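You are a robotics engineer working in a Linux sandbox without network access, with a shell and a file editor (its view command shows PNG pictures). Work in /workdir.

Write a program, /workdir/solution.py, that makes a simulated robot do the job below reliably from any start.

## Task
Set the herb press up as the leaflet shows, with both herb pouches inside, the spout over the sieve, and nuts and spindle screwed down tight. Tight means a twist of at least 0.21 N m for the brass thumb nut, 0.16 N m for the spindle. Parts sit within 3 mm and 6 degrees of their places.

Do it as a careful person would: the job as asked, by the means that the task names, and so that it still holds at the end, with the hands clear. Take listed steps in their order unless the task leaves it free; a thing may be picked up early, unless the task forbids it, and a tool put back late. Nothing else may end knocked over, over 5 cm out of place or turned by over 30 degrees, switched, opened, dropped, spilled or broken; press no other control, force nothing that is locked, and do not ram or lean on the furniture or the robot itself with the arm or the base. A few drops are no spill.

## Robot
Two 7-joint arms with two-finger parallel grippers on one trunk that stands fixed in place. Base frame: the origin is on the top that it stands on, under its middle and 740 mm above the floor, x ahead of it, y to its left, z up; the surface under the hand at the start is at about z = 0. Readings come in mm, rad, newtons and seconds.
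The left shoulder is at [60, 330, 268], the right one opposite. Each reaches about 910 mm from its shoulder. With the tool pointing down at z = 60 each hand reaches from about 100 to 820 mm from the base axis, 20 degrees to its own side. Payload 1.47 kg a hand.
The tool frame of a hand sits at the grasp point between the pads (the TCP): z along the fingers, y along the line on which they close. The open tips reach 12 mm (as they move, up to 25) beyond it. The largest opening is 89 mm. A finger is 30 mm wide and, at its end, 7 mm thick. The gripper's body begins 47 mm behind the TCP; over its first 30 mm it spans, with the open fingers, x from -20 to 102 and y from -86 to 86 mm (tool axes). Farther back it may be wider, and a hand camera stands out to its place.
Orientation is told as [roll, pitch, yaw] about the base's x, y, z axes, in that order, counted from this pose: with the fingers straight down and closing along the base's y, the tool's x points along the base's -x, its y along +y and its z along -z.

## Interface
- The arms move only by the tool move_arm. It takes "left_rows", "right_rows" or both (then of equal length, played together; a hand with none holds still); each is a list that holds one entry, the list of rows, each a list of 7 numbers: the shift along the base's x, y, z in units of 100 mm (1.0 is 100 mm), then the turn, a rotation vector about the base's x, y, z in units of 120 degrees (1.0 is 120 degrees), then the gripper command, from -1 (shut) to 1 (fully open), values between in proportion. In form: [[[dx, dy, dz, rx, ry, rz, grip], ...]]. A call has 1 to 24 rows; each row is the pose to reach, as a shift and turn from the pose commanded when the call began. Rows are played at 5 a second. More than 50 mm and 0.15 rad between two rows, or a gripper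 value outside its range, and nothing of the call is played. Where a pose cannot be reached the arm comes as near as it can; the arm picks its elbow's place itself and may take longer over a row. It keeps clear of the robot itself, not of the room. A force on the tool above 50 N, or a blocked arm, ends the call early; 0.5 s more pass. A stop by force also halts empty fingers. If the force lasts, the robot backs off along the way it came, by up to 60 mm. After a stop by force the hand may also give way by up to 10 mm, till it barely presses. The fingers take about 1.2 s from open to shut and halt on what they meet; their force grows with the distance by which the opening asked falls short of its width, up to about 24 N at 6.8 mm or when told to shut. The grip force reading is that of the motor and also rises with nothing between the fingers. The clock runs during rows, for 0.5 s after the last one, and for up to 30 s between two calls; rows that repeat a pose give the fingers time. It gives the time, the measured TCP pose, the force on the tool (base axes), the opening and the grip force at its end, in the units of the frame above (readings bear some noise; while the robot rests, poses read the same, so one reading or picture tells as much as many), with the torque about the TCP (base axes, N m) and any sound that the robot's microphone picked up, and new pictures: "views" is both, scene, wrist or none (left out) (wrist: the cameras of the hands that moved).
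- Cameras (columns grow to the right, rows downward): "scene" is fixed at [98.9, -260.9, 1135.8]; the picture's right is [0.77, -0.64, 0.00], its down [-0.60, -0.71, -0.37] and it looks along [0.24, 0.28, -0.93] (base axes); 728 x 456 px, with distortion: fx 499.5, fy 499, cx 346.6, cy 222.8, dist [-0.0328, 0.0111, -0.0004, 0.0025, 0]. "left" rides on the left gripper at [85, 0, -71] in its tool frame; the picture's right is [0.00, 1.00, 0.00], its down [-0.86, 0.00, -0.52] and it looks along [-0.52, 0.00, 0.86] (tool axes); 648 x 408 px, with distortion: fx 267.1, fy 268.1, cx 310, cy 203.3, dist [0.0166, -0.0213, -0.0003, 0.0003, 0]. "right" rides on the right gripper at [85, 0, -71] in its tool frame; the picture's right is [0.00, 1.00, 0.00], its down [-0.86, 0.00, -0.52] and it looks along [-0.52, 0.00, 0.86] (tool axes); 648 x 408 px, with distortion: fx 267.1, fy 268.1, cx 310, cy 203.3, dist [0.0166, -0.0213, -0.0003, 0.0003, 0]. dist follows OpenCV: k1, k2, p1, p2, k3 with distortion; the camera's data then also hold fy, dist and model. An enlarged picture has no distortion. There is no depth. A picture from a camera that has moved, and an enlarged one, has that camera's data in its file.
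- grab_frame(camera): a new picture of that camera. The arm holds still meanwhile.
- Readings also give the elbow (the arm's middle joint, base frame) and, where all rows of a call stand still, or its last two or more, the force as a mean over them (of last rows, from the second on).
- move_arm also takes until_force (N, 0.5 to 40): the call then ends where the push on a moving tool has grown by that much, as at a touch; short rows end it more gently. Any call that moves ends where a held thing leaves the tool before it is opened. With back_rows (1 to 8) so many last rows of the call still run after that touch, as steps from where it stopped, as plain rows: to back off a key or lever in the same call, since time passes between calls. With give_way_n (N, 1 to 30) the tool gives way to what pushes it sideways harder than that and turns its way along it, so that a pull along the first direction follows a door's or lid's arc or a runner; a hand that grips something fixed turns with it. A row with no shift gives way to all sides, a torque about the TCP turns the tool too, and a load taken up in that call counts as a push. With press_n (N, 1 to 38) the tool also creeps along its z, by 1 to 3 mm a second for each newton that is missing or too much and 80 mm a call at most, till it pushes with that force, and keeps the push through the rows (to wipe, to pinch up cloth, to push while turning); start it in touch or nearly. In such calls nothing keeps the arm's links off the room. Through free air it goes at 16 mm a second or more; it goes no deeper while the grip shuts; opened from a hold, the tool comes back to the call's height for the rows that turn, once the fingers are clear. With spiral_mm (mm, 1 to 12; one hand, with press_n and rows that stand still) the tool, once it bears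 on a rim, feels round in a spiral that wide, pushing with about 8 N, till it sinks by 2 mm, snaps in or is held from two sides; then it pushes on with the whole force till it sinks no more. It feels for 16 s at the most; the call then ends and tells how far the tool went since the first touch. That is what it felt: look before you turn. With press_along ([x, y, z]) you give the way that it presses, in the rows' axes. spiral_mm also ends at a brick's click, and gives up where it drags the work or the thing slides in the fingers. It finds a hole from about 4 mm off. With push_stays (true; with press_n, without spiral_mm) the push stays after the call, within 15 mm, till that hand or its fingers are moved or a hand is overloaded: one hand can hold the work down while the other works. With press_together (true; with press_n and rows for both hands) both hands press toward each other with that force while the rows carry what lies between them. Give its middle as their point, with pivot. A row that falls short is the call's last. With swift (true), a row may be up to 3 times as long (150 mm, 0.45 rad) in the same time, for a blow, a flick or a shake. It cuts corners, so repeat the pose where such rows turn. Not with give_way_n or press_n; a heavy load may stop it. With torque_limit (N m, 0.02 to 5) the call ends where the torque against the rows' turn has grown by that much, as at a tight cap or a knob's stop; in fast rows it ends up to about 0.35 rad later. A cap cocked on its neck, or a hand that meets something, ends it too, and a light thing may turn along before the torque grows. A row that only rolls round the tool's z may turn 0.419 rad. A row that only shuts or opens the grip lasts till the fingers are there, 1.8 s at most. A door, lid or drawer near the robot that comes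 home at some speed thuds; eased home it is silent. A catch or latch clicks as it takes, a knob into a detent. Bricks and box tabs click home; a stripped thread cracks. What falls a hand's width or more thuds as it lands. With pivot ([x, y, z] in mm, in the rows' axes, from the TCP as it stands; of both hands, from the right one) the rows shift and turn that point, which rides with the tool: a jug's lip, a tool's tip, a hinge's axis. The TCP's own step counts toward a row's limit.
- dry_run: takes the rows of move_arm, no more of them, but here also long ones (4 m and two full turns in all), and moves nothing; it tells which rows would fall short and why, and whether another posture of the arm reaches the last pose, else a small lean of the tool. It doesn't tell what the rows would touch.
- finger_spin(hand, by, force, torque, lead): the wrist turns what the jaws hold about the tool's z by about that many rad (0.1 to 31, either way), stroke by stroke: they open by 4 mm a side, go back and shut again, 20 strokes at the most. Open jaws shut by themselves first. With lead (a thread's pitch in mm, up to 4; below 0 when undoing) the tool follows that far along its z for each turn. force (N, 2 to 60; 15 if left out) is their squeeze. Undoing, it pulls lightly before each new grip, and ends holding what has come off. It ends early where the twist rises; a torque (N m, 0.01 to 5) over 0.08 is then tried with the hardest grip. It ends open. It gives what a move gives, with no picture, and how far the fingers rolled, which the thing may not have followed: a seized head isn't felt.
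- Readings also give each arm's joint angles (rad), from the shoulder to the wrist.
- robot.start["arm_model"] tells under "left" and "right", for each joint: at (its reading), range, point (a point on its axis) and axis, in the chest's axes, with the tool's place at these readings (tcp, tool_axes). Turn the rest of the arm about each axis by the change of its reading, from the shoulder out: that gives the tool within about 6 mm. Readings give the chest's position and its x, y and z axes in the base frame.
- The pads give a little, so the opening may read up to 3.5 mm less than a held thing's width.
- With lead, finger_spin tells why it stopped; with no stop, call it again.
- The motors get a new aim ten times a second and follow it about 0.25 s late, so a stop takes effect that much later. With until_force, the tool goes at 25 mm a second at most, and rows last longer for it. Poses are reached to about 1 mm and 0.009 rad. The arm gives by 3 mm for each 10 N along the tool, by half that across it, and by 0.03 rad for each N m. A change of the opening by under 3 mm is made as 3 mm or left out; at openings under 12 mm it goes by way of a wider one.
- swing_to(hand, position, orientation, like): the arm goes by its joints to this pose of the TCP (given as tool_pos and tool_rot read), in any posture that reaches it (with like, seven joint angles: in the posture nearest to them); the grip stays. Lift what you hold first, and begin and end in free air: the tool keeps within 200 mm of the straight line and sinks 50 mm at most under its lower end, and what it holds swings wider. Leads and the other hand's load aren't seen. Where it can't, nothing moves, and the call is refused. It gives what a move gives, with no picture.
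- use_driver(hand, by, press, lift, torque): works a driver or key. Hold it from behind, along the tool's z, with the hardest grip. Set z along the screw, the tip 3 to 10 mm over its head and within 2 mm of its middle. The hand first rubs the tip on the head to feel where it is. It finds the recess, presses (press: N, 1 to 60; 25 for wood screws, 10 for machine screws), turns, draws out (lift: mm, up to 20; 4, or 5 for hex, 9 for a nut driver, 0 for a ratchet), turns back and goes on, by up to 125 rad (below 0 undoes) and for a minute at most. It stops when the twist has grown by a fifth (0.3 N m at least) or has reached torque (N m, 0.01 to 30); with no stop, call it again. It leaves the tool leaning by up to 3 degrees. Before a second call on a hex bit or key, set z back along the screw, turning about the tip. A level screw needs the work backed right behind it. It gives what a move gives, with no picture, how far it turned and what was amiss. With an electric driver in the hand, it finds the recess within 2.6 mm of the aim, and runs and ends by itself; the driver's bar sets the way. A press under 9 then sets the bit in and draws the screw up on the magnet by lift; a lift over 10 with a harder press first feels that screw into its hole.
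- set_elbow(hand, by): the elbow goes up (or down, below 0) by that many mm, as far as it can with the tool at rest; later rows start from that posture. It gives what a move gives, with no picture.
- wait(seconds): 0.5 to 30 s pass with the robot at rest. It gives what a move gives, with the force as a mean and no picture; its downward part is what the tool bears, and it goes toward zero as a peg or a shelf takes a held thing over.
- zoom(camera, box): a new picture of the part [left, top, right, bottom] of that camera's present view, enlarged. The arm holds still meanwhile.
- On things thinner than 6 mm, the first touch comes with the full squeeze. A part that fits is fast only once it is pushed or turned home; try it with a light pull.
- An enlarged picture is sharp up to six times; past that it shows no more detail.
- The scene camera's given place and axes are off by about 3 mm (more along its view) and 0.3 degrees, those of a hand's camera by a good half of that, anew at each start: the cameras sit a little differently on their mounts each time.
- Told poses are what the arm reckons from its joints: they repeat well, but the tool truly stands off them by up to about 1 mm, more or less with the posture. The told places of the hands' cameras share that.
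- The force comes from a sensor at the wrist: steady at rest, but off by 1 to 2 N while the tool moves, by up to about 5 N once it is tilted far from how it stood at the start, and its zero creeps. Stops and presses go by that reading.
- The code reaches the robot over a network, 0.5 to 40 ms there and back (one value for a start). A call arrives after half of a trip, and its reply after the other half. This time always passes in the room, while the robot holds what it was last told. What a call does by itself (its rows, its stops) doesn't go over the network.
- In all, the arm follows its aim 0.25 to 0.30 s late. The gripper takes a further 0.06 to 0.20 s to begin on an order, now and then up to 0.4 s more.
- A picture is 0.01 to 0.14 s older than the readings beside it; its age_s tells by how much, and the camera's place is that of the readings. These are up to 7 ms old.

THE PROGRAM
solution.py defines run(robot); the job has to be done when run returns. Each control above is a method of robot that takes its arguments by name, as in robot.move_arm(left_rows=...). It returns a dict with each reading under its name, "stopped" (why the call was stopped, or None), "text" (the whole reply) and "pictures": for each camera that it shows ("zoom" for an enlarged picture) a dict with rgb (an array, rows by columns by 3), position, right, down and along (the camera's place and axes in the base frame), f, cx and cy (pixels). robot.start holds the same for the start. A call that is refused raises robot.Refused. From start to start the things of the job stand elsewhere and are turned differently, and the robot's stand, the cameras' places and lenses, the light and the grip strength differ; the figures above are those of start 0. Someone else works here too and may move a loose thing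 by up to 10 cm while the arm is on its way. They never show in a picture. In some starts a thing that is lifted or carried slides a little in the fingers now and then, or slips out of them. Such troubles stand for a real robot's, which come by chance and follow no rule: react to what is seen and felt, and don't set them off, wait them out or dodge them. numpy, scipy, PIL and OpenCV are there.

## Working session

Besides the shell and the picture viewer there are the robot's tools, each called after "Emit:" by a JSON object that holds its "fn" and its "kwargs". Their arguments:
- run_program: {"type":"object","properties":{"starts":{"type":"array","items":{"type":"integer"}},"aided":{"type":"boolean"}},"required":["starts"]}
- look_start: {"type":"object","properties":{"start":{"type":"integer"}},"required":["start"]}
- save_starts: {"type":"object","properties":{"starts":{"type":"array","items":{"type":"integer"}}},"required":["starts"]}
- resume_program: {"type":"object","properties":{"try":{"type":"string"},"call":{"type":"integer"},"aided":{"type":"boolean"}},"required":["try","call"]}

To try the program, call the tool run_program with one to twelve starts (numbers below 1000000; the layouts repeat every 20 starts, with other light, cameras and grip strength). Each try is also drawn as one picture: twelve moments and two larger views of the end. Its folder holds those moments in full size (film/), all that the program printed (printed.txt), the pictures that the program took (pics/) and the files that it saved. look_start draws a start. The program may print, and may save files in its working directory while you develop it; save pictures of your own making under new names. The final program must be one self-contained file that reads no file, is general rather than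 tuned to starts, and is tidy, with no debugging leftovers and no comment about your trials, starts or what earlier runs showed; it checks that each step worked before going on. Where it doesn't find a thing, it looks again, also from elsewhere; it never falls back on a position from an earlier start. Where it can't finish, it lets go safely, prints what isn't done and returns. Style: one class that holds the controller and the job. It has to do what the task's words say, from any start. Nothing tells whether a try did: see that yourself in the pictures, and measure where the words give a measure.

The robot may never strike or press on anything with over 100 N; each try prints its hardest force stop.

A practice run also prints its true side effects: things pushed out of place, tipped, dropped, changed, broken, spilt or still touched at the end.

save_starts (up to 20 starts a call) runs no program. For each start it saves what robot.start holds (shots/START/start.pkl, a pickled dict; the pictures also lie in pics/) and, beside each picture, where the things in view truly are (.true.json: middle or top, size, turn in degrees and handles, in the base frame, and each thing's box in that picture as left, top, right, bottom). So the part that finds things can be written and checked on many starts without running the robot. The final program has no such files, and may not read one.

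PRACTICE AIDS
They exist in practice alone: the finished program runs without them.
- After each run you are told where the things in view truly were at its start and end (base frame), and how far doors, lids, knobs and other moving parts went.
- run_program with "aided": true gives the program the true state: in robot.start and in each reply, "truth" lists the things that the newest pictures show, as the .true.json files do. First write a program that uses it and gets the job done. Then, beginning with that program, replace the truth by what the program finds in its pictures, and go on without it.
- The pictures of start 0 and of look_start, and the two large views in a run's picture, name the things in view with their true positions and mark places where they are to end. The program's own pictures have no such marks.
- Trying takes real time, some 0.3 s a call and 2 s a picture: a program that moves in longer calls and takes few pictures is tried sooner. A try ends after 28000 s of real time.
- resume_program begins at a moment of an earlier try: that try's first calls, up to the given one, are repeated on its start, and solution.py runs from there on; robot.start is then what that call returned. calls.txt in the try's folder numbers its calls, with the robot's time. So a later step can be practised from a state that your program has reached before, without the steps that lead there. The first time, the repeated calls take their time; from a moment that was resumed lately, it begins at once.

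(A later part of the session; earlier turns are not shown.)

```bash
cd /workdir && cat src/20_arm.py
```

```text
class HerbPress:
    """Assembles the herb press with whichever arm suits each step."""

    def __init__(self, robot):
        self.robot = robot
        self.reading = robot.start
        self.chains = {hand: self.zero_chain(hand) for hand in HANDS}
        self.grip = {hand: 1.0 for hand in HANDS}
        self.mount = {hand: np.eye(4) for hand in HANDS}
        self.load = {hand: None for hand in HANDS}
        self.aim = {hand: self.tool(hand) for hand in HANDS}
        self.lens = {hand: Rec(seat=np.linalg.inv(self.tool(hand)) @ camera_pose(picture), focal=picture["f"],
                               centre=np.array([picture["cx"], picture["cy"]]),
                               size=np.array(picture["rgb"].shape[1::-1]))
                     for hand, picture in robot.start["pictures"].items() if hand in HANDS}
        self.places = {}
        self.in_press = []
        self.held = None
        self.solids = {"mast": [cylinder(48, (0, 90), x=-5), box((-110, 78), (-26, 26), (70, 125)),
                                cylinder(24, (0, 640), frame=pose(turn([0, -0.253, 0]), [-6, 0, 110])),
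                                box((-210, -50), (-90, 90), (690, 900))]}
        self.rng = np.random.default_rng(0)

    # ------------------------------------------------------------------ arm model

    def zero_chain(self, hand):
        """The arm's joint axes, tool and covering balls with all joints at zero."""
        model = self.robot.start["arm_model"][hand]
        points = np.array(model["point"], float) + self.robot.start["chest position"]
        axes = np.array(model["axis"], float)
        axes /= np.linalg.norm(axes, axis=1, keepdims=True)
        tool = pose(Rotation.from_matrix(np.array(model["tool_axes"]).T).as_matrix(),
                    np.add(model["tcp"], self.robot.start["chest position"]))
        for i, angle in enumerate(model["at"]):
            back = turn(-angle * axes[i])
            undo = pose(back, points[i] - back @ points[i])
            points[i:], axes[i:], tool = apply(undo, points[i:]), axes[i:] @ back.T, undo @ tool
        mirror = [1, -1 if hand == "left" else 1, 1]
        return Rec(points=points, axes=axes, tool=tool, limits=np.array(model["range"], float),
                   balls=points[0] + ARM_BALLS[:, 1:4] * mirror)

    def links(self, hand, joints):
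        """For each row of joint angles the poses of base and links; the last one is the tool's."""
        chain = self.chains[hand]
        poses = np.tile(np.eye(4), (len(joints), 9, 1, 1))
        for i in range(7):
            step = np.tile(np.eye(4), (len(joints), 1, 1))
            step[:, :3, :3] = turn(joints[:, i:i + 1] * chain.axes[i])
            step[:, :3, 3] = chain.points[i] - step[:, :3, :3] @ chain.points[i]
            poses[:, i + 1] = poses[:, i] @ step
        poses[:, 8] = poses[:, 7] @ chain.tool
        return poses

    def solve(self, hand, targets, seeds, keep_swivel=True):
        """Joint angles for tool poses, and which of them are reached well inside the joints' ranges."""
        chain, joints = self.chains[hand], np.array(seeds, float)
        for _ in range(30):
            poses = self.links(hand, joints)
            error = np.hstack([(targets[:, :3, 3] - poses[:, 8, :3, 3]) / 300,
                               turn_between(poses[:, 8, :3, :3], targets[:, :3, :3])])
            reached = np.abs(error).max(1) < 3e-4
            if reached.all():
                break
            axes = np.einsum("nkij,kj->nki", poses[:, :7, :3, :3], chain.axes)
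            points = np.einsum("nkij,kj->nki", poses[:, :7, :3, :3], chain.points) + poses[:, :7, :3, 3]
            rates = np.concatenate([np.cross(axes, poses[:, 8:, :3, 3] - points) / 300, axes], 2)
            if keep_swivel:
                rates[:, 2] = 0
            normal = np.swapaxes(rates, 1, 2) @ rates + 1e-3 * np.eye(6)
            step = (rates @ np.linalg.solve(normal, error[..., None]))[..., 0]
            joints += step / np.maximum(1, np.abs(step).max(1, keepdims=True) / 0.5)
        joints = (joints + np.pi) % (2 * np.pi) - np.pi
        inside = ((joints > chain.limits[:, 0] + 0.07) & (joints < chain.limits[:, 1] - 0.07)).all(1)
        return joints, reached & inside & (joints[:, 3] > 0.62)

    def postures(self, hand, targets, swivels):
        """Elbow-up postures for each tool pose and each angle of the upper arm's roll joint."""
        chain = self.chains[hand]
        targets = np.repeat(targets, len(swivels), 0)
        wrist = targets[:, :3, 3] - 247 * targets[:, :3, 2] - chain.points[0]
        bearing = np.arctan2(wrist[:, 1], wrist[:, 0])
        heading = np.arctan2(-targets[:, 0, 1], targets[:, 1, 1])
        seeds = np.tile([0, -0.2, 0, 2.0, 0, 1.3, 0], (len(targets), 1))
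        seeds[:, 2] = np.tile(swivels, len(targets) // len(swivels))
        seeds[:, 0] = bearing * chain.axes[0, 2] - seeds[:, 2]
        seeds[:, 6] = (bearing - heading) * chain.axes[0, 2] - np.pi
        return self.solve(hand, targets, seeds)

    def ball_centres(self, hand, poses):
        links = poses[:, ARM_BALLS[:, 0].astype(int)]
        return np.einsum("nkij,kj->nki", links[..., :3, :3], self.chains[hand].balls) + links[..., :3, 3]

    def outline(self, hand, joints):
        """Centres and radii of balls that cover arm and hand, for each row of joint angles."""
        poses = self.links(hand, joints)
        centres = HAND_BALLS[:, :3] @ np.swapaxes(poses[:, 8, :3, :3], 1, 2) + poses[:, 8:, :3, 3]
        return (np.concatenate([self.ball_centres(hand, poses), centres], 1),
                np.concatenate([ARM_BALLS[:, 4], HAND_BALLS[:, 3]]))

    def clearance(self, hand, joints, opening, load=None, ignore=(), alone=False, floor=0.0):
        """For each row of joint angles, how far arm, hand and load stay from all that is known.

        With alone, only the column of the other arm counts, for the rest of it can make way.
        """
        poses = self.links(hand, joints)
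        balls, radii = self.ball_centres(hand, poses), ARM_BALLS[:, 4] + ARM_MARGIN
        shapes = hand_points(round(opening))
        tips = sum(map(len, shapes[:4]))
        local = np.vstack(shapes + [surface_points(solid, 14) for solid in load or []])
        points = local @ np.swapaxes(poses[:, 8, :3, :3], 1, 2) + poses[:, 8:, :3, 3]
        least = np.minimum((balls[:, 4:, 2] - radii[4:]).min(1),
                           points[:, tips if "bench" in ignore else 0:, 2].min(1) - floor)
        for name, solids in self.solids.items():
            for solid in solids if name not in ignore else []:
                least = np.minimum(least, (distance_to(solid, balls[:, 4:]) - radii[4:]).min(1))
                near = distance_to(solid, poses[:, 8, :3, 3]) < 230
                least[near] = np.minimum(least[near], distance_to(solid, points[near]).min(1))
        sparse = points[:, ::4]
        own = np.linalg.norm(sparse[:, :, None] - balls[:, None, :9], axis=3) - radii[:9]
        wrist = np.linalg.norm(balls[:, 17:, None] - balls[:, None, :7], axis=3) - radii[17:, None] - ARM_BALLS[:7, 4]
        centres, sizes = self.outline(OTHER[hand], self.joints(OTHER[hand])[None])
        centres, sizes = (centres[0, :4], sizes[:4]) if alone else (centres[0], sizes)
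        arms = np.linalg.norm(balls[:, :, None] - centres, axis=3) - radii[:, None] - sizes - ARM_MARGIN
        hands = np.linalg.norm(sparse[:, :, None] - centres, axis=3) - sizes - ARM_MARGIN
        return np.min([least] + [gaps.min((1, 2)) for gaps in (own, wrist, arms, hands)], axis=0)

    def rate(self, hand, routes, opening, load=None, ignore=(), alone=False):
        """The best posture for each route (a row of tool poses): its joints all along, its clearance and its cost."""
        routes, count = np.array(routes), len(SWIVELS)
        joints, valid = self.postures(hand, routes[:, 0], SWIVELS)
        index, track = np.nonzero(valid)[0] // count, joints[valid][:, None]
        for step in range(1, routes.shape[1]):
            if len(index):
                joints, valid = self.solve(hand, routes[index, step], track[:, -1], keep_swivel=False)
                index, track = index[valid], np.concatenate([track, joints[:, None]], 1)[valid]
        if not len(index):
            return []
        gaps = self.clearance(hand, track.reshape(-1, 7), opening, load, ignore, alone).reshape(len(index), -1)
        costs = (np.maximum(0, 1 - gaps / 22) ** 2).max(1) * 12 + (np.maximum(0, 1 - gaps / 45) ** 2).mean(1) * 2
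        costs += 0.3 * np.abs(track[:, 0, 2]) + 0.12 * np.abs(track[:, 0] - self.joints(hand)).sum(1)
        spare = np.minimum(track - self.chains[hand].limits[:, 0], self.chains[hand].limits[:, 1] - track)
        costs += 4 * np.maximum(0, 1 - spare / 0.25).max((1, 2))
        costs += self.rng.uniform(0, 0.3, len(costs))
        best = [min(np.nonzero(index == i)[0], key=costs.__getitem__) for i in np.unique(index)]
        options = [Rec(hand=hand, index=index[i], route=routes[index[i]], joints=track[i], gap=gaps[i].min(),
                       cost=costs[i]) for i in best]
        return sorted((option for option in options if option.gap > 2), key=lambda option: option.cost)

    # ------------------------------------------------------------------ motion

    def call(self, name, **arguments):
        try:
            reply = getattr(self.robot, name)(**arguments)
        except self.robot.Refused as refusal:
            raise RuntimeError(f"{name} was refused: {refusal}") from refusal
        self.trace("  call", name, reply) if reply.get("stopped") else None
        if "t" in reply and "left_tool_pos" in reply:
            self.reading = reply
        return reply

    def joints(self, hand):
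        return np.array(self.reading[hand + "_joint angles"], float)

    def tool(self, hand):
        axes = Rotation.from_euler("xyz", self.reading[hand + "_tool_rot"]).as_matrix() @ DOWNWARD
        return pose(axes, self.reading[hand + "_tool_pos"])

    def opening(self, hand):
        return self.reading[hand + "_grip_width"]

    def force(self, hand):
        return np.array(self.reading[hand + "_ft_force"], float)

    def play(self, hand, steps, **options):
        """Play (shift, rotation vector) steps with the present grip. False if something stopped them."""
        rows = [[*map(float, np.divide(shift, 100)), *map(float, np.divide(spin, 2 * np.pi / 3)), self.grip[hand]]
                for shift, spin in steps]
        stopped = self.call("move_arm", **{hand + "_rows": [rows]}, **options)["stopped"]
        shift, spin = steps[-1]
        aim = pose(turn(spin) @ self.aim[hand][:3, :3], self.aim[hand][:3, 3] + shift)
        astray = np.linalg.norm(aim[:3, 3] - self.tool(hand)[:3, 3]) > 6
        self.aim[hand] = self.tool(hand) if stopped or astray or "press_n" in options else aim
        return not stopped

    def nudge(self, hand, shift, spin=(0, 0, 0), step=25.0, **options):
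        """Move the tool along a straight line, step mm a row if the call has rows enough."""
        shift, spin = np.asarray(shift, float), np.asarray(spin, float)
        count = int(np.ceil(np.clip(max(np.linalg.norm(shift) / step, np.linalg.norm(spin) / 0.12), 1, 23)))
        shares = [(k + 1) / count for k in range(count)] + [1.0]
        return self.play(hand, [(shift * share, spin * share) for share in shares], **options)

    def glide(self, hand, target, **options):
        aim = self.aim[hand]
        return self.nudge(hand, target[:3, 3] - aim[:3, 3], turn_between(aim[:3, :3], target[:3, :3]), **options)

    def set_opening(self, hand, opening):
        self.grip[hand] = float(np.clip(2 * opening / FULL_OPENING - 1, -1, 1))
        self.nudge(hand, (0, 0, 0))

    def way_is_clear(self, hand, start, end, margin, widen=2):
        """Whether the straight way in joint space keeps the margin; near tight ends it need only widen."""
        ends = self.links(hand, np.array([start, end]))[:, 8, :3, 3]
        count = int(max(np.abs(end - start).max() / 0.06, np.linalg.norm(ends[1] - ends[0]) / 15)) + 3
        shares = np.linspace(0, 1, count)
        gaps = self.clearance(hand, start + shares[:, None] * (end - start), self.opening(hand), self.load[hand],
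                              floor=TRAVEL_FLOOR)
        widening = np.arange(count) * widen
        needed = np.minimum(margin, np.minimum(gaps[0] + widening, gaps[-1] + widening[::-1]) - 2)
        return (gaps >= needed).all()

    def find_way(self, hand, goal):
        """Joint-space waypoints to the goal: straight, else over the top, else by a detour."""
        start = self.joints(hand)
        if self.way_is_clear(hand, start, goal, 18):
            return [goal]
        ends = self.links(hand, np.array([start, goal]))[:, 8]
        limits = self.chains[hand].limits
        for margin, widen, detours in ((18, 2, 0), (18, 2, 40), (10, 0, 0), (6, 0, 120)):
            for height in (140, 190, 240, 290, 350, 420):
                raised = ends.copy()
                raised[:, 2, 3] = np.maximum(raised[:, 2, 3], height)
                (first, last), valid = self.solve(hand, raised, [start, goal])
                first, last = (first if valid[0] else start), (last if valid[1] else goal)
                if not all(self.way_is_clear(hand, *leg, margin, 0) for leg in ((start, first), (last, goal))):
                    continue
                if not detours and self.way_is_clear(hand, first, last, margin, widen):
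                    return [first, last, goal]
                vias = (first + last) / 2 + self.rng.normal(size=(detours + 1, 7)) * [.4, .4, .4, .4, .2, .3, .6]
                vias = np.clip(vias, limits[:, 0] + 0.12, limits[:, 1] - 0.12)
                vias = vias[self.clearance(hand, vias, self.opening(hand), self.load[hand]) > margin]
                for via in sorted(vias, key=lambda q: np.abs(2 * q - first - last).sum())[:detours // 8]:
                    if all(self.way_is_clear(hand, *leg, margin, widen) for leg in ((first, via), (via, last))):
                        return [first, via, last, goal]
        raise RuntimeError(f"the {hand} arm finds no clear way")

    def travel(self, hand, goal):
        """Swing to a posture along a checked way."""
        for waypoint in self.find_way(hand, goal):
            start = self.joints(hand)
            change = np.abs(waypoint - start)
            count = int(np.ceil(max(change[:6].max() / 0.7, change[6] / 3.0))) if change.max() > 0.01 else 0
            for k in range(count):
                joints = start + (waypoint - start) * (k + 1) / count
                tool = self.links(hand, joints[None])[0, 8]
                angles = Rotation.from_matrix(tool[:3, :3] @ DOWNWARD).as_euler("xyz")
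                stopped = self.call("swing_to", hand=hand, position=tool[:3, 3].tolist(),
                                    orientation=angles.tolist(), like=joints.tolist())["stopped"]
                self.aim[hand] = self.tool(hand) if stopped else tool
                require(not stopped, f"the {hand} arm was stopped on its way")

    def make_way(self, hand, postures):
        """Park the other arm clear of the hand's way through these postures, unless it is clear already."""
        other, stops = OTHER[hand], np.vstack([self.joints(hand), postures])
        way = np.vstack([np.linspace(start, end, 6) for start, end in zip(stops, stops[1:])])
        centres, radii = self.outline(hand, way)

        def room(joints):
            balls, sizes = self.outline(other, joints)
            gaps = np.linalg.norm(balls[:, None, 4:, None] - centres[:, None], axis=4) - sizes[4:, None] - radii
            return gaps.min((1, 2, 3))

        now = self.joints(other)
        present = room(now[None])[0]
        if present > 70:
            return
        shoulder = self.chains[other].points[0] * [1, 1, 0]
        spots = [pose(yawed(bearing + 2.0) @ DOWNWARD, shoulder + yawed(bearing) @ (reach, 0, height))
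                 for bearing in np.linspace(-1.8, 1.8, 19) for reach, height in ((260, 330), (330, 420))]
        joints, valid = self.postures(other, np.array(spots), (0.0,))
        joints = np.vstack([np.column_stack([joints[valid, :6], np.full(valid.sum(), roll)])
                            for roll in (now[6], -1.2, 1.2)])
        joints = joints[self.clearance(other, joints, self.opening(other)) > 20]
        gaps = room(joints)
        for i in np.argsort(12 * np.abs(joints - now).sum(1) - np.minimum(gaps, 130))[:6]:
            if gaps[i] > present + 10:
                try:
                    return self.travel(other, joints[i])
                except RuntimeError:
                    continue

    def go(self, hand, postures):
        """Clear the way for all the postures and swing to the first."""
        self.make_way(hand, postures)
        self.travel(hand, postures[0])
```

```bash
cd /workdir && cat src/30_survey.py
```

```text
    # ------------------------------------------------------------------ looking

    def note(self, name, place):
        self.places[name] = place
        self.solids[name] = placed(place, SHAPES[kind_of(name)].solids)

    def forget(self, name):
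        self.places.pop(name, None)
        self.solids.pop(name, None)

    def screens(self, *but):
        """All known solids but those of the named things."""
        return [solid for name, solids in self.solids.items() if name not in but for solid in solids]

    def snap(self, hand, window):
        """A shot of that window of the hand camera's view."""
        picture = self.call("zoom", camera=hand, box=[round(float(v)) for v in window])["pictures"]["zoom"]
        shot = make_shot(picture, self.mount[hand])
        shot.hand, shot.tool = hand, shot.told @ np.linalg.inv(self.lens[hand].seat)
        shot.screens = placed(shot.tool, hand_solids(self.opening(hand))[:-2])
        self.keep("snap", shot, picture)
        return shot

    def look(self, hand, points, margin=14):
        """A shot that is filled by the points, with a margin in mm."""
        lens = self.lens[hand]
        view = Rec(camera=self.tool(hand) @ lens.seat, focal=lens.focal, centre=lens.centre)
        pixels = project(view, (points[:, None] + margin * np.vstack([np.eye(3), -np.eye(3)])).reshape(-1, 3))
        low, high = pixels.min(0).clip(0, lens.size), pixels.max(0).clip(0, lens.size)
        finest = lens.focal / np.linalg.norm(points.mean(0) - view.camera[:3, 3]) / 3.5     # 3.5 pixels a mm
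        size = lens.size * np.clip(((high - low) / lens.size).max(), min(max(finest, 0.25), 1), 1)
        corner = ((low + high - size) / 2).clip(0, lens.size - size)
        return self.snap(hand, [*corner, *(corner + size)])

    def overview(self, hand, y, near, jitter=0.0):
        """Two wide shots from high above, of the bench near the robot or of its far part."""
        x, z, pitch = (320, 350, 0.55) if near else (360, 380, 0.0)
        origin = np.array([x, y, z]) + jitter * self.rng.uniform(-1, 1, 3) * [1, 1, 0]
        routes = [[pose(yawed(a) @ turn([0, pitch, 0]) @ DOWNWARD, origin)] for a in np.linspace(-0.45, 0.45, 7)]
        self.solids["anything"] = [box((100, 700), (-700, 700), (0, 165))]
        options = self.rate(hand, routes, self.opening(hand), alone=True)
        try:
            require(options, "no posture")
            self.go(hand, options[0].joints)
        except RuntimeError:
            return []
        finally:
            del self.solids["anything"]
        width, height = self.lens[hand].size
        return [self.snap(hand, [left * width, 0, (left + 0.57) * width, 0.64 * height]) for left in (0, 0.43)]

    def overviews(self, jitter=0.0):
        sides = {"right": -230, "left": self.places["frame"][1, 3] + 270}
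        return [shot for near in (False, True) for hand in sides for shot in self.overview(hand, sides[hand], near, jitter)]

    def find(self, shots, names, least=0.5):
        """Find the named things in the shots, the surest first. Gives the names that are still missing."""
        for name in names:
            self.forget(name)
        screens, bench = self.screens(), grid((380, 720, 0), 3) + [380, 40, 0]
        block = bench[distance_to(self.solids["block"][0], bench) < 1] if "block" in self.solids else bench[:0]
        for solid in screens:
            bench = bench[distance_to(solid, bench + 5 * UP) > 10]
        found = [sighting for kind in dict.fromkeys(map(kind_of, names))
                 for rests, spots in ((SHAPES[kind].rests, bench), (SHAPES[kind].perches, block))
                 for rest in rests for shot in shots for sighting in sightings(shot, kind, rest, spots, screens)]
        missing = list(names)
        while found := [s for s in found if s.score > least and s.kind in map(kind_of, missing)]:
            best = max(found, key=lambda sighting: sighting.score)
            name = next(name for name in missing if kind_of(name) == best.kind)
            self.note(name, best.place)
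            self.trace("found", name, best.place[:3, 3], round(best.score, 2))
            missing.remove(name)
            found = [s for s in found if s is not best and not overlaps(s, best.kind, best.place)]
        return missing

    def find_fixture(self, shots, kind):
        """Find the leaflet or the block, which stand to the right of the press. False if no shot shows it."""
        shape, screens, results = SHAPES[kind], self.screens(kind), []
        guess = apply(self.places["frame"], FIXTURES[kind].near)
        for shot in shots:
            if in_view(shot, guess[None]).all():
                place = search(shot, shape, [pose(yawed(a), guess) for a in np.arange(-0.14, 0.15, 0.02)],
                               FIXTURES[kind].reach, 3, screens)
                place = fit([shot], shape, place, (4, 4, 0.5, 0.002, 0.002, 0.03), screens)
                score, share = judge(shot, shape, place, screens)
                results.append((score * min(1, 2 * share), place))
        score, place = max(results, key=lambda result: result[0], default=(0, None))
        if score > 0.5:
            self.trace("found", kind, place[:3, 3], round(score, 2))
            self.note(kind, place)
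        return score > 0.5

    def calibrate(self, hand):
        """Learn the camera's seat on the hand from shots of the frame with the wrist rolled three ways."""
        frame, shape, screens = self.places["frame"], SHAPES["frame"], self.screens("frame")
        routes = [[frame @ pose(yawed(a) @ DOWNWARD, (-15, 0, 250))] for a in np.arange(0, 6.2, 0.8)]
        options = self.rate(hand, routes, self.opening(hand), alone=True)
        require(options, f"the {hand} arm cannot reach the press")
        joints, shots = options[0].joints[0].copy(), []
        for roll in np.array([2.1, 0, -2.1]) * np.copysign(1, self.joints(hand)[6]):
            joints[6] = roll
            self.go(hand, joints[None])
            shots.append(self.look(hand, apply(frame, shape.bounds[shape.bounds[:, 2] < 70]), 4))
        seen = [fit([shot], shape, search(shot, shape, [frame], (9, 9, 0), 1.5, screens),
                    (4, 4, 2, 0.01, 0.01, 0.02), screens) for shot in shots]
        rates = np.vstack([np.hstack([np.eye(3)[:, :2], -shot.camera[:3, :3]]) for shot in shots])
        x, y, *offset = np.linalg.lstsq(rates, np.concatenate([place[:3, 3] for place in seen]), rcond=None)[0]
        frame = pose(yawed(np.mean([heading(place) for place in seen])), (x, y, 0))
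        for shot in shots:
            shot.camera = shot.camera @ pose(np.eye(3), offset)
        for _ in range(2):
            frame = fit(shots, shape, frame, (3, 3, 0.2, 0.002, 0.002, 0.01), screens, (2, 2, 2, 0.005, 0.005, 0.005))
        scores = [judge(shot, shape, frame, screens)[0] for shot in shots]
        self.trace("calibrated", hand, frame[:3, 3], turn_between(np.eye(3), frame[:3, :3]) * 57.3, np.round(scores, 2))
        [self.keep("calib", shot, [("frame", frame)]) for shot in shots]
        require(np.mean(scores) > 0.5, f"the {hand} camera does not make out the frame")
        self.mount[hand] = np.linalg.inv(shots[0].told) @ shots[0].camera
        self.trace("mount", self.mount[hand][:3, 3], turn_between(np.eye(3), self.mount[hand][:3, :3]) * 57.3)
        self.note("frame", pose(yawed(heading(frame)), frame[:3, 3] * [1, 1, 0]))

    def survey(self):
        """Find the press and what stands round it, calibrate both cameras on it, and find the parts."""
        shots = []
        self.solids["room"] = [box((-2000, 2000), (480, 1200), (0, 2000))]
        for hand, y in (("right", -230), ("right", -60), ("left", 200)):
            shots += self.overview(hand, y, near=False)
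            if not self.find(shots[-2:], ["frame"], 0.55):
                break
        require("frame" in self.places, "the press frame was not found")
        self.solids["room"] = placed(self.places["frame"], ROOM)
        shots += self.overview("right", -230, near=True)
        for near in (False, True):
            shots += self.overview("left", self.places["frame"][1, 3] + 270, near)
        for kind in FIXTURES:
            found = self.find_fixture(shots, kind) or self.find_fixture(self.overviews(60), kind)
            require(found, f"the {kind} was not found")
        for hand in HANDS:
            self.persist(self.calibrate, hand)
        for shot in shots:
            shot.camera = shot.told @ self.mount[shot.hand]
        self.find_fixture(shots, "block")
        if self.find(shots, list(STEPS)):
            self.find(shots + self.overviews(70), list(STEPS))
```

```bash
cd /workdir && cat src/40_job.py dev/tail_common.py dev/t_job.py
```

```text
    # ------------------------------------------------------------------ close looks

    def sight(self, shot, name, guesses, reach, spread, screens, pivot=None):
        """The place of a thing that the shot shows near one of the guesses, and how well it shows there."""
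        shape = SHAPES[kind_of(name)]
        place = search(shot, shape, guesses, (reach, reach, 0), reach / 7, screens)
        spread = (*spread[:5], spread[5] if shape.turns else 1e-4)
        place = fit([shot], shape, place, spread, screens, pivot=pivot)
        self.keep("sight", shot, [(name, place)])
        return place, judge(shot, shape, place, screens)[0]

    def sight_base(self, shot, base, screens):
        """Where the shot shows the frame or the block. What is in the press is noted as moving with the frame."""
        known = self.places[base]
        seen, score = self.sight(shot, base, [known], 3.5, (1.5, 1.5, 0.7, 0.002, 0.002, 0.01), screens + self.screens(base))
        self.trace("  ", base, seen[:3, 3] - known[:3, 3], turn_between(known[:3, :3], seen[:3, :3]) * 57.3, round(score, 2))
        if score < 0.5:
            return known
        moved = at(*seen[:2, 3], 0, heading(seen)) @ np.linalg.inv(known)
        for name in [base] + (self.in_press if base == "frame" else []):
            self.note(name, moved @ self.places[name])
        return seen

    def sight_part(self, shot, name):
        """Where the shot shows a loose part that was known before, or None."""
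        known, screens = self.places[name], self.screens(name)
        if name != "spindle":
            place, score = self.sight(shot, name, [known], 8.4, (3, 3, 0.4, 0.003, 0.003, 0.06), screens)
        elif lean(known) < 0.3:
            hole = apply(self.places["block"], 17 * UP)
            guesses = [shifted(at(0, 0, 4, heading(known) + a), hole * [1, 1, 0]) for a in np.arange(-0.5, 0.55, 0.1)]
            place = search(shot, SHAPES[name], guesses, (8, 8, 0), 1, screens)
            upright = at(*hole[:2], 4, heading(place))
            slant = turn(np.cross(UP, place[:3, 3] - upright[:3, 3]) / 70)
            guess = pose(slant, hole - slant @ hole) @ upright
            place, score = self.sight(shot, name, [guess], 0.7, (0.7, 0.7, 0.7, 0.05, 0.05, 0.1), screens, hole)
        else:
            knob = at(*apply(known, 79 * UP))
            guesses = [knob @ at(0, 0, 0, yaw) @ np.linalg.inv(knob) @ known @ at(0, 0, 0, roll)
                       for yaw in np.arange(-0.12, 0.13, 0.04) for roll in (0, -0.26, 0.26, 0.52)]
            place, score = self.sight(shot, name, guesses, 7, (3, 3, 1.5, 0.1, 0.1, 0.1), screens)
        self.trace("   seen", place[:3, 3], place[:3, 3] - known[:3, 3], round(lean(place), 3), round(score, 2))
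        return place if score > 0.55 else None

    def sight_load(self, shot):
        """Where the shot shows the held part."""
        held = self.held
        guesses = [shot.tool @ held.place @ at(0, 0, 0, roll)
                   for roll in (np.arange(-0.5, 0.55, 0.1) if held.name == "spindle" else [0])]
        place, score = self.sight(shot, held.name, guesses, 2.1, (1.5, 1.5, 0.7, 0.03, 0.03, 0.03), [])
        change = np.linalg.inv(shot.tool) @ place
        self.trace("   load", change[:3, 3] - held.place[:3, 3], turn_between(held.place[:3, :3], change[:3, :3]) * 57.3, round(score, 2))
        require(score > 0.5, "it does not show in the fingers")
        held.place = change
        self.load[held.hand] = placed(change, SHAPES[kind_of(held.name)].solids)
        return place

    def look_for(self, name, hand, spot):
        """Find a part again: from over the spot where it was, else all over the bench."""
        if spot is not None:
            routes = [[pose(yawed(a) @ DOWNWARD, (*spot[:2], z))] for a in np.arange(0, 6.2, 0.5) for z in (230, 290)]
            for option in self.rate(hand, routes, self.opening(hand), alone=True)[:1]:
                self.go(hand, option.joints)
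                if not self.find([self.look(hand, spot[None] * [1, 1, 0], 140)], [name], 0.62):
                    return
        loose = [other for other in STEPS if other not in self.in_press]
        for jitter in (20, 90):
            if name not in self.find(self.overviews(jitter), loose):
                return
        raise RuntimeError("it was not found")

    # ------------------------------------------------------------------ taking and placing

    def options(self, hand, routes, points, opening, ignore):
        """The hand's options for routes at whose start its camera should see the points."""
        options, screens = self.rate(hand, routes, opening, ignore=ignore, alone=True), self.screens(*ignore)
        screens = [solid for solid in screens if distance_to(solid, points[0]) < 110]
        for option in options:
            option.cost += 8 * hidden(screens, points, apply(option.route[0], self.lens[hand].seat[:3, 3]), 0).mean()
        return options

    def plan(self, name, grasps, step):
        """The hand and grasp that suit both taking the part and seating it, with the postures for each; or None."""
        place, shape, hold, plans = self.places[name], SHAPES[kind_of(name)], HOLDS[kind_of(name)], []
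        base = self.places.get(step.base, np.eye(4))
        takes = list(itertools.product(range(len(grasps)), hold.twists if lean(place) < 0.5 else [np.eye(4)]))
        puts = list(itertools.product(range(len(grasps)), step.seats))
        bounds = apply(place, shape.bounds)[:, 2]
        rise = max(80 - bounds.min(), bounds.max() + 55 - (place @ grasps[0])[2, 3])
        lifts = [share * rise * UP for share in (1, 0.5, 0)]
        wait = (step.drop + step.depth + HOVER) * UP
        waits = [wait + [step.aside, 0, 0], wait, step.drop * UP]
        mouth = apply(base @ step.seat, ring(20, step.drop + step.depth + 1)[0, ::4])
        for hand in HANDS:
            taking = self.options(hand, [[shifted(place @ twist @ grasps[i], lift) for lift in lifts] for i, twist in takes],
                                  apply(place, shape.patch[0, ::3]), hold.width + 16, (name, "bench", "block"))
            putting = self.options(hand, [[shifted(base @ seat @ grasps[i], lift) for lift in waits] for i, seat in puts],
                                   mouth, hold.width + 10, (name, "bench", *self.in_press)) if taking else []
            plans += [Rec(name=name, hand=hand, step=step, take=take, put=put, grasp=grasps[takes[take.index][0]],
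                          twist=takes[take.index][1], seat=puts[put.index][1], rise=rise,
                          cost=take.cost + put.cost + 0.1 * np.abs(take.joints[0] - put.joints[0]).sum())
                      for take in taking for put in putting if takes[take.index][0] == puts[put.index][0]]
        return min(plans, key=lambda plan: plan.cost, default=None)

    def resight(self, plan):
        """Check that the part is still where it was. Gives the tool's pose for gripping it."""
        name, known = plan.name, self.places[plan.name]
        place = self.sight_part(self.look(plan.hand, apply(known, SHAPES[kind_of(name)].bounds), 20), name)
        if place is None:
            self.forget(name)
            raise RuntimeError("it is no longer where it was")
        self.note(name, place)
        return place @ plan.twist @ plan.grasp

    def take(self, plan):
        """Look at the part from close by, grip it and lift it."""
        name, hand, hold = plan.name, plan.hand, HOLDS[kind_of(plan.name)]
        self.trace("take", name, hand, round(plan.take.gap), round(plan.put.gap), plan.take.joints[0], plan.put.joints[0])
        self.go(hand, np.vstack([plan.take.joints, plan.put.joints]))
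        self.set_opening(hand, hold.width + (20 if name == "spindle" else 16))
        grip = self.resight(plan)
        self.glide(hand, shifted(grip, plan.rise * UP))
        require(self.glide(hand, grip, until_force=5), "the fingers met something on the way down")
        closer = self.resight(plan)
        if np.linalg.norm(closer[:2, 3] - grip[:2, 3]) > 1.5:
            require(self.glide(hand, closer, until_force=4), "the fingers met something beside it")
        self.set_opening(hand, hold.width - 4 if kind_of(name) == "pouch" else 0)
        self.trace("   grip", self.opening(hand), self.reading[hand + "_finger_force"], self.force(hand), self.tool(hand)[:3, 3] - grip[:3, 3])
        place = np.linalg.inv(self.tool(hand)) @ self.places[name] @ plan.twist
        place[1, 3] = np.linalg.inv(plan.grasp)[1, 3]
        self.forget(name)
        require(-5 < self.opening(hand) - hold.width < (8 if name == "spindle" else 3), "the fingers did not close on it")
        self.held = Rec(name=name, hand=hand, width=self.opening(hand), place=place)
        self.load[hand] = placed(place, SHAPES[kind_of(name)].solids)
        require(self.nudge(hand, plan.rise * UP), "it slipped while it was lifted")
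        self.trace("   lifted", self.opening(hand), self.force(hand))

    def line_up(self, plan):
        """Sight the held part and its seat together. Gives the tool's pose for where the part is let go."""
        hand, step, shape = plan.hand, plan.step, SHAPES[kind_of(plan.name)]
        base = self.places.get(step.base, np.eye(4))
        shot = self.look(hand, np.vstack([apply(self.tool(hand) @ self.held.place, shape.bounds),
                                          apply(base @ step.seat, ring(45, step.drop + step.depth)[0])]), 8)
        screens = placed(self.sight_load(shot), shape.solids)
        if step.base:
            base = self.sight_base(shot, step.base, screens)
        target = shifted(self.places.get(step.base, base) @ plan.seat, (step.drop + base[2, 3]) * UP)
        if step.support in self.in_press:
            guess = shifted(self.places[step.support], base[2, 3] * UP)
            support, score = self.sight(shot, step.support, [guess], 2.8, (1.5, 1.5, 0.3, 0.004, 0.004, 0.02),
                                        screens + self.screens(step.support))
            self.trace("  ", step.support, (np.linalg.inv(base) @ support)[:3, 3], round(score, 2))
            require(score > 0.45, f"the {step.support} does not show where it belongs")
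            target[:2, 3] = support[:2, 3]
        if len(step.seats) > 2 and lean(target) < 0.1:
            target[:3, :3] = yawed(heading(self.tool(hand) @ self.held.place))
        return target @ np.linalg.inv(self.held.place)

    def lower(self, plan):
        """Bring the held part down into its seat."""
        hand, step = plan.hand, plan.step
        for attempt in range(3):
            self.glide(hand, plan.put.route[0])
            goal = self.line_up(plan)
            self.glide(hand, shifted(goal, (step.depth + HOVER) * UP))
            beyond = 0 if step.support == "sleeve" and step.drop else 2.5
            if self.glide(hand, shifted(goal, (step.depth + 4) * UP), until_force=4):
                self.glide(hand, shifted(goal, -beyond * UP), step=1.2, until_force=3)
            self.trace("   down", self.tool(hand)[:3, 3] - goal[:3, 3], self.force(hand), self.opening(hand))
            if attempt and self.tool(hand)[2, 3] > goal[2, 3] + step.slack:
                self.play(hand, 2 * [((0, 0, 0), (0, 0, 0))], press_n=5, spiral_mm=3, press_along=[0, 0, -1])
                self.trace("   spiral", self.tool(hand)[:3, 3] - goal[:3, 3])
            if self.tool(hand)[2, 3] < goal[2, 3] + step.slack:
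                return
            self.nudge(hand, 12 * UP)
        raise RuntimeError("it does not go into its seat")

    def let_go(self, hand, rise):
        self.set_opening(hand, self.held.width + 11)
        self.held = self.load[hand] = None
        self.nudge(hand, rise * UP)

    def transfer(self, plan):
        """Take a part, set it down as planned and draw the hand back."""
        self.take(plan)
        self.travel(plan.hand, plan.put.joints[0])
        self.lower(plan)
        place = self.tool(plan.hand) @ self.held.place
        if plan.step.base == "frame" and kind_of(plan.name) in ("nut", "spindle"):
            self.screw(plan)
        self.let_go(plan.hand, min(plan.step.depth, 15) + 45)
        self.note(plan.name, shifted(place, -plan.step.drop * UP))

    def check_seated(self, hand, name):
        step, shape = STEPS[name], SHAPES[kind_of(name)]
        place = self.places["frame"] @ step.seat
        self.note(name, place)
        shot = self.look(hand, np.vstack([apply(place, shape.bounds), apply(self.places["frame"], ring(50, 65)[0])]), 8)
        frame = self.sight_base(shot, "frame", [])
        seen, score = self.sight(shot, name, [frame @ step.seat], 3.5, (2, 2, 2, 0.02, 0.02, 0.05), self.screens(name))
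        off = np.linalg.inv(frame @ step.seat) @ seen
        self.trace("   seated", name, off[:3, 3], turn_between(np.eye(3), off[:3, :3]) * 57.3, round(score, 2))
        if score > 0.5:
            self.note(name, self.places["frame"] @ step.seat @ at(*off[:2, 3], 0, heading(off)))

    def relocate(self, name):
        """Move a part that cannot be used from where it lies to a free spot that both arms reach."""
        place, kind = self.places[name], kind_of(name)
        if kind == "spindle":
            grasps, rest = knob_grasps(place, (0, 0.4, -0.4)), lying(np.pi / 2, 22.5)
        else:
            grasps, rest = upright_grasps(kind, (0, 0.2, -0.2, 0.4, -0.4)), np.eye(4)
        spots = grid((160, 300, 0), 20) + [360, self.places["frame"][1, 3] / 2, 0]
        room = np.min([distance_to(solid, spots + 15 * UP) for solid in self.screens(name)], axis=0)
        away = np.linalg.norm(spots - self.places["frame"][:3, 3] + [100, 0, 0], axis=1)
        worth = np.minimum(room, 120) - 0.15 * away + self.rng.uniform(0, 15, len(spots))
        for spot in spots[np.argsort(-worth)[:12:3]]:
            step = make_step(at(*spot) @ rest, rest[2, 3] + 45, 6, None, base=None)
            step.seats = [at(*spot) @ twist @ rest for twist in twists(8)]
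            if plan := self.plan(name, grasps, step):
                return self.transfer(plan)
        raise RuntimeError("no arm can take it")

    def install(self, name):
        """Put a part in its place, by way of the block's hole or a better spot if need be."""
        for _ in range(4):
            place = self.places[name]
            if name == "spindle" and lean(place) > 0.3:
                plan = self.plan(name, knob_grasps(place, (0.8, 0.6, 1.0)), INTO_HOLE)
            else:
                plan = self.plan(name, upright_grasps(kind_of(name)), STEPS[name])
            if plan:
                self.transfer(plan)
            else:
                self.relocate(name)
            if plan and plan.step is STEPS[name]:
                self.check_seated(plan.hand, name)
                return self.in_press.append(name)
        raise RuntimeError("no arm can bring it to its seat")

    def persist(self, action, *arguments, tries=3):
        """Do something, and do it again while it goes wrong."""
        for left in reversed(range(tries)):
            try:
                return action(*arguments)
            except RuntimeError as trouble:
                print(f"{action.__name__} {arguments[0]}: {trouble}")
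                if not left:
                    raise


# ---- dev only
import time, pickle, json, traceback
np.set_printoptions(precision=2, suppress=True, linewidth=200)
T0=time.time()
def dump(name,obj): pickle.dump(obj,open(name+'.pkl','wb'))
KEPT=[]; LOG=[]
def _trace(self,*a):
    a=list(a)
    if a and isinstance(a[-1],dict): a[-1]=str(a[-1].get('stopped'))[:160]
    LOG.append(f"{self.reading['t']:.0f} "+' '.join(str(x) for x in a))
    open('log.txt','a').write(LOG[-1]+'\n')
def _keep(self,tag,shot,what):
    if tag=='snap':
        shot.index=len(KEPT)
        KEPT.append(dict(pic=what,tool=shot.tool,w=self.opening(shot.hand),hand=shot.hand,mount=self.mount[shot.hand].copy(),items=[],t=self.reading['t'],places=dict(self.places),held=self.held and dict(vars(self.held),place=self.held.place.copy())))
        _trace(self,'  [shot',shot.index,']')
    else:
        KEPT[shot.index]['items']+=what; KEPT[shot.index]['mount']=np.linalg.inv(shot.told)@shot.camera
HerbPress.trace=_trace; HerbPress.keep=_keep
def save_state(self,tag):
    dump('state_'+tag,dict({k:v for k,v in vars(self).items() if k!='robot'},reading={k:v for k,v in self.reading.items() if k!='pictures'}))
def screw(self,plan):
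    hand=plan.hand
    self.trace('screw',self.tool(hand)[:3,3],self.joints(hand),self.reading['text'].split('\n')[-4:])
    z=lambda:round(self.tool(hand)[2,3],1)
    room=2.9-self.joints(hand)[6] if self.chains[hand].axes[6]@self.chains[hand].tool[:3,2]>0 else 2.9+self.joints(hand)[6]
    for k in range(int(room/0.8)):
        self.play(hand,[((0,0,0),(0,0,-0.2*(i+1))) for i in range(4)],press_n=4,torque_limit=0.15)
        self.trace('   turn',k,z(),self.force(hand),self.reading[hand+'_moment'],self.reading['stopped'],self.reading.get('sound'))
    for k in range(8):
        r=self.call('finger_spin',hand=hand,by=12.5,force=20,torque=0.28,lead=1.5 if plan.name!='spindle' else 4)
        self.trace('   spin',z(),self.opening(hand),r['text'][:400].split('\nt:')[0],[l for l in r['text'].split('\n') if not l.startswith(('left_','right_','chest','t:'))])
        if 'twist' in r['text'] or r['stopped']: break
    self.aim[hand]=self.tool(hand)
HerbPress.screw=screw
def run(robot):
    self=HerbPress(robot)
    try:
        self.survey()
        names=list(STEPS)
        if lean(self.places['spindle'])<0.3: names=['crossbar','nut 1','nut 2','spindle']
        for name in names:
            save_state(self,name); self.trace('STEP',name)
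            for k in range(2):
                spot=self.places[name][:3,3]
                try:
                    self.install(name); break
                except RuntimeError as e:
                    self.trace('ERROR',e)
                    if k or self.held: raise
                    hand=min(HANDS,key=lambda h:np.linalg.norm(self.tool(h)[:3,3]-spot))
                    self.set_opening(hand,70); self.nudge(hand,90*UP); self.look_for(name,hand,spot)
    except Exception as e:
        print(traceback.format_exc()[-300:])
    dump('kept',KEPT); print('real',time.time()-T0)
```

View /workdir/start0/pics/000_scene.png

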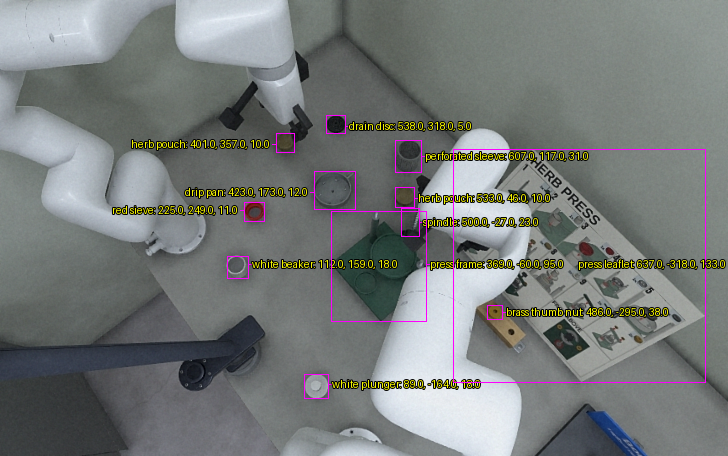

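```bash
cd /workdir && cat dev/an5.py dev/t_plan.py dev/data.py dev/show.py dev/refine.py dev/lay.py; ls runs; ls shots | head -50; ls dev/*.pkl dev/*.png 2>/dev/null
```

```text
exec(open('/workdir/dev/t_plan.py').read().split("if __name__")[0])
for n in map(int,sys.argv[1:]):
    self=setup(n)
    for name in STEPS:
        if name not in self.places: continue
        P=self.places[name]; F=self.places['frame']
        lyingp=name=='spindle' and lean(P)>.3
        p=self.plan(name,knob_grasps(P,(0.8,0.6,1.0)),INTO_HOLE) if lyingp else self.plan(name,upright_grasps(kind_of(name)),STEPS[name])
        if not p:
            got=[]; self.transfer=lambda plan:got.append(plan)
            try: self.relocate(name); g=got[0]; msg=f'reloc {g.hand} gap {g.take.gap:.0f}/{g.put.gap:.0f} tilt {lean(g.take.route[0]@pose(DOWNWARD,[0,0,0])):.2f} to {g.seat[:2,3]}'
            except RuntimeError as e: msg='NO RELOC'
            c=apply(P,79*UP if lyingp else 0*UP)[:2]
            print(n,name,c,'frame',F[:2,3],'from shoulders',[round(np.linalg.norm(c-[60,y])) for y in (330,-330)],round(np.degrees(np.arctan2(*-P[1::-1,2]))) if lyingp else '',msg,flush=True)
        self.note(name,F@STEPS[name].seat); self.in_press.append(name)
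# offline: is there a plan for every part in every layout?
import sys,pickle,time; sys.path.insert(0,'/workdir'); sys.path.insert(0,'/workdir/dev')
from solution import *
from data import truth
class R: pass
def setup(n):
    r=R(); r.start=pickle.load(open(f'/workdir/shots/{n}/start.pkl','rb')); self=HerbPress(r); cnt={}
    self.trace=lambda *a:None
    for t in truth(n):
        k=t['kind']; c=t['c']; name=k
        if k in('pouch','nut'): cnt[k]=cnt.get(k,0)+1; name=f'{k} {cnt[k]}'
        if k=='spindle':
            if t['tilt']<20: P=at(c[0],c[1],4)
            else:
                a=SPY(t); P=at(c[0]-35*np.cos(a),c[1]-35*np.sin(a),0,a)@lying(np.pi/2,22.5)
        elif k=='crossbar': P=at(c[0],c[1],0,t['yaw']+np.pi/2)
        elif k=='leaflet': P=at(c[0]-96,c[1],0,t['yaw']+np.pi/2)
        else: P=at(c[0],c[1],30 if k=='nut' else 0,t['yaw'])
        self.note(name,P)
    F=self.places['frame']; self.solids['room']=placed(F,ROOM); self.note('block',F@at(89.5,-290,0))
    return self
SPY=lambda t:t['yaw']+np.pi/2
if __name__=='__main__':
  for n in map(int,sys.argv[1:]):
    self=setup(n); out=[]; t0=time.time()
    for name in STEPS:
        if name not in self.places: out.append(name+' ?'); continue
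        if name=='spindle' and lean(self.places[name])>.3:
            p=self.plan(name,knob_grasps(self.places[name],(0.8,0.6,1.0)),INTO_HOLE)
            out.append('STAND '+(f'{p.hand[0]}{p.take.gap:.0f}/{p.put.gap:.0f}' if p else 'NONE')); self.note(name,self.places['block']@raised(4))
        p=self.plan(name,upright_grasps(kind_of(name)),STEPS[name])
        out.append(name[:3]+' '+(f'{p.hand[0]}{p.take.gap:.0f}/{p.put.gap:.0f}' if p else 'NONE'))
        self.note(name,self.places['frame']@STEPS[name].seat); self.in_press.append(name)
    print(n,round(time.time()-t0),' '.join(out),flush=True)
import pickle,glob,json,re,numpy as np
NAMES={'white beaker':'beaker','red sieve':'sieve','drip pan':'pan','drain disc':'disc','perforated sleeve':'sleeve','herb pouch':'pouch','white plunger':'plunger','green crossbar':'crossbar','brass thumb nut':'nut','spindle':'spindle','press frame':'frame','press leaflet':'leaflet'}
def truth(n):
    T={}
    for c in ('scene','left','right'):
        for t in json.load(open(f'/workdir/shots/{n%20}/pics/000_{c}.true.json'))['things']: T[(t['name'],tuple(t['centre']))]=t
    extra={8:[('red sieve',125,175,11)],9:[('drain disc',93,155,5)],11:[('white plunger',129,-216,18)]}
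    L=list(T.values())+[dict(name=e[0],centre=list(e[1:]),yaw=0,tilt=0) for e in extra.get(n%20,[])]
    out=[]
    for t in L:
        if t['name'] not in NAMES: continue
        k=NAMES[t['name']]; c=np.array(t['centre'],float); yaw=np.radians(t['yaw'])
        if k=='frame': c[0]+=27.5; yaw=0
        if k=='pan': yaw-=np.pi/2; c[:2]-=15.4*np.array([np.cos(yaw),np.sin(yaw)])
        out.append(dict(kind=k,c=c,yaw=yaw,tilt=t['tilt'],raw=t))
    return out
def surveys():
    for d in sorted(glob.glob('/workdir/runs/007_start*'),key=lambda s:int(s.split('start')[1])):
        yield int(d.split('start')[1]),pickle.load(open(d+'/data.pkl','rb'))
# usage: show.py run shots [cols] [scale] [raw]
exec(open('/workdir/dev/vz.py').read())
K=pickle.load(open(f'/workdir/runs/{sys.argv[1]}/kept.pkl','rb'))
ims=[]
for i in map(int,sys.argv[2].split(',')):
    d=K[i]; s=shot_of(d,d['mount'])
    items=[] if 'raw' in sys.argv else d['items']
    sol=lambda but:[x for n,P in list(d['places'].items())+list(d['items']) if n!=but and n not in('leaflet',) for x in placed(P,SHAPES[kind_of(n)].solids)]
    im=draw(s,[(SHAPES[kind_of(n)],P,sol(n)) for n,P in items],2); cv2.putText(im,str(i),(5,30),0,1,(0,255,255),2); ims.append(im)
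sheet(ims,int(sys.argv[3]) if len(sys.argv)>3 else 2,w=int(sys.argv[4]) if len(sys.argv)>4 else 900)
# refine.py kind runs... : least-squares r,z of given rings over all kept sightings
exec(open('/workdir/dev/vz.py').read())
def collect(kind,runs,limit=60):
    out=[]
    for run in runs:
        for f in glob.glob(f'/workdir/runs/{run}/kept.pkl'):
            for d in pickle.load(open(f,'rb')):
                for n,P in d['items']:
                    if kind_of(n)!=kind: continue
                    allp=dict(d['places']); allp.update(dict(d['items']))
                    if d['held'] and d['held']['name'] not in dict(d['items']): allp[d['held']['name']]=d['tool']@d['held']['place']
                    out.append((d,P,[x for m,Q in allp.items() if m!=n for x in placed(Q,SHAPES[kind_of(m)].solids)]))
    idx=np.random.default_rng(0).permutation(len(out))[:limit]
    return [(shot_of(out[i][0],out[i][0]['mount']),)+out[i][1:] for i in idx]
def peaks(data,kind,x,y,rr,zz,top=5):
    sh=SHAPES[kind]; rs=np.arange(*rr,0.1); zs=np.arange(*zz,0.2); A=np.zeros((len(zs),len(rs))); N=A.copy()
    a=np.linspace(0,6.283,60,endpoint=False); u=np.c_[np.cos(a),np.sin(a),0*a]
    for s,P,scr in data:
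        g=s.image
        for i,z in enumerate(zs):
            if i%5==0: ok=in_view(s,apply(P,u*np.mean(rr)+[x,y,z]),scr+placed(P,[so for so in sh.solids if so.frame[2,3]-so.half[2]>z+3]))
            if ok.sum()<4: continue
            v=sample(g,project(s,apply(P,rs[:,None,None]*u[ok]+[x,y,z])))
            A[i]+=np.minimum(np.linalg.norm(np.gradient(v,axis=0),axis=2),0.04).sum(1); N[i]+=ok.sum()
    A/=N.clip(1)
    pk=sorted([(round(A[i,j]*1000,1),round(rs[j],1),round(zs[i],1)) for i,j in zip(*np.nonzero(A==ndimage.maximum_filter(A,(9,7))))],reverse=True)[:top]
    print(kind,(x,y),'power,r,z:',[tuple(map(float,p)) for p in pk])
    return cv2.resize(cv2.applyColorMap((A/A.max()*255).astype(np.uint8)[::-1],cv2.COLORMAP_TURBO),(320,300),interpolation=cv2.INTER_NEAREST)
def refit(data,kind,spread=(2,2,2,.01,.01,.01)):
    return [(s,fit([s],SHAPES[kind],fit([s],SHAPES[kind],P,spread,scr),spread,scr),scr) for s,P,scr in data]
def residuals(data,kind):
    """per edge group: best radial and vertical offsets"""
    sh=SHAPES[kind]
    for gi,g in enumerate(sh.edges):
        R=[];M=[];tot=0
        one=Rec(**{**vars(sh),'edges':[g],'sides':[]}); c=g[0].mean(0)
        for s,P,scr in data:
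            try: e,_=visible_edges(s,one,P,scr)
            except Exception: continue
            if e.shape[1]<3: continue
            W=apply(P,e); n,off,ok=nearest_edges(s,W,2.5); tot+=len(ok)
            rad=np.cross(e[1]-e[0],UP)*10; rad*=np.sign(((e[0]-c)*rad).sum(1))[:,None]
            u=project(s,W[0]); cols=[((project(s,apply(P,e[0]+0.1*d))-u)*n).sum(1)*10 for d in (rad,UP,np.eye(3)[0],np.eye(3)[1])]
            R.append(np.array(cols).T[ok]); M.append(off[ok])
        if not R: continue
        R=np.vstack(R); M=np.concatenate(M); x=np.zeros(4)
        for _ in range(10):
            w=1/(1+(M-R@x)**2); x=np.linalg.solve(R.T@(R*w[:,None])+np.eye(4),R.T@(w*M))
        print(f'{kind} edge {gi} centre {c} r {np.linalg.norm(g[0]-c,axis=1).mean():.1f}: dr,dz,dx,dy',x,'found',round(len(M)/tot,2),'rms',np.sqrt(np.median((M-R@x)**2)).round(2))
if __name__=='__main__':
    data=refit(collect('frame',['009_*']),'frame')
    print(np.mean([judge(s,SHAPES['frame'],P,scr)[0] for s,P,scr in data])); residuals(data,'frame')
    ims=[peaks(data,'frame',BEAKER_X,0,(21,30),(9,22)),peaks(data,'frame',0,0,(45,54),(54,72),7)]
    cv2.imwrite('dev/a.png',np.hstack(ims))
import json,pickle,cv2,numpy as np
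for i in range(20):
    th={}
    s=pickle.load(open(f'shots/{i}/start.pkl','rb'))
    print('---',i,s['left_tool_pos'],s['right_tool_pos'],s['left_tool_rot'],s['right_tool_rot'],s['pictures']['scene']['position'],s['pictures']['scene']['along'],s['pictures']['scene']['f'],s['pictures']['left']['f'], s['chest position'])
    for t in json.load(open(f'shots/{i}/pics/000_scene.true.json'))['things']:
        print('   ',t['name'],t['centre'],t['size'],t['yaw'],t['tilt'])
ims=[pickle.load(open(f'shots/{i}/start.pkl','rb'))['pictures']['scene']['rgb'] for i in range(20)]
for k in range(0,20,4):
    m=np.vstack([np.hstack(ims[k:k+2]),np.hstack(ims[k+2:k+4])])
    cv2.imwrite(f'dev/sc{k}.png',m[:,:,::-1])
002_start5
003_start5
004_start19
005_start1
006_start0
006_start11
006_start12
006_start16
006_start3
006_start8
007_start0
007_start1
007_start11
007_start12
007_start16
007_start17
007_start2
007_start3
007_start4
007_start6
007_start8
007_start9
008_start0
009_start0
009_start1
009_start12
009_start6
0
1
10
11
12
13
14
15
16
17
18
19
2
3
4
5
6
7
8
9
dev/a.png
dev/b.png
dev/c.png
dev/d.png
dev/ml.pkl
dev/mr.pkl
dev/sc0.png
dev/sc12.png
dev/sc16.png
dev/sc4.png
dev/sc8.png
```

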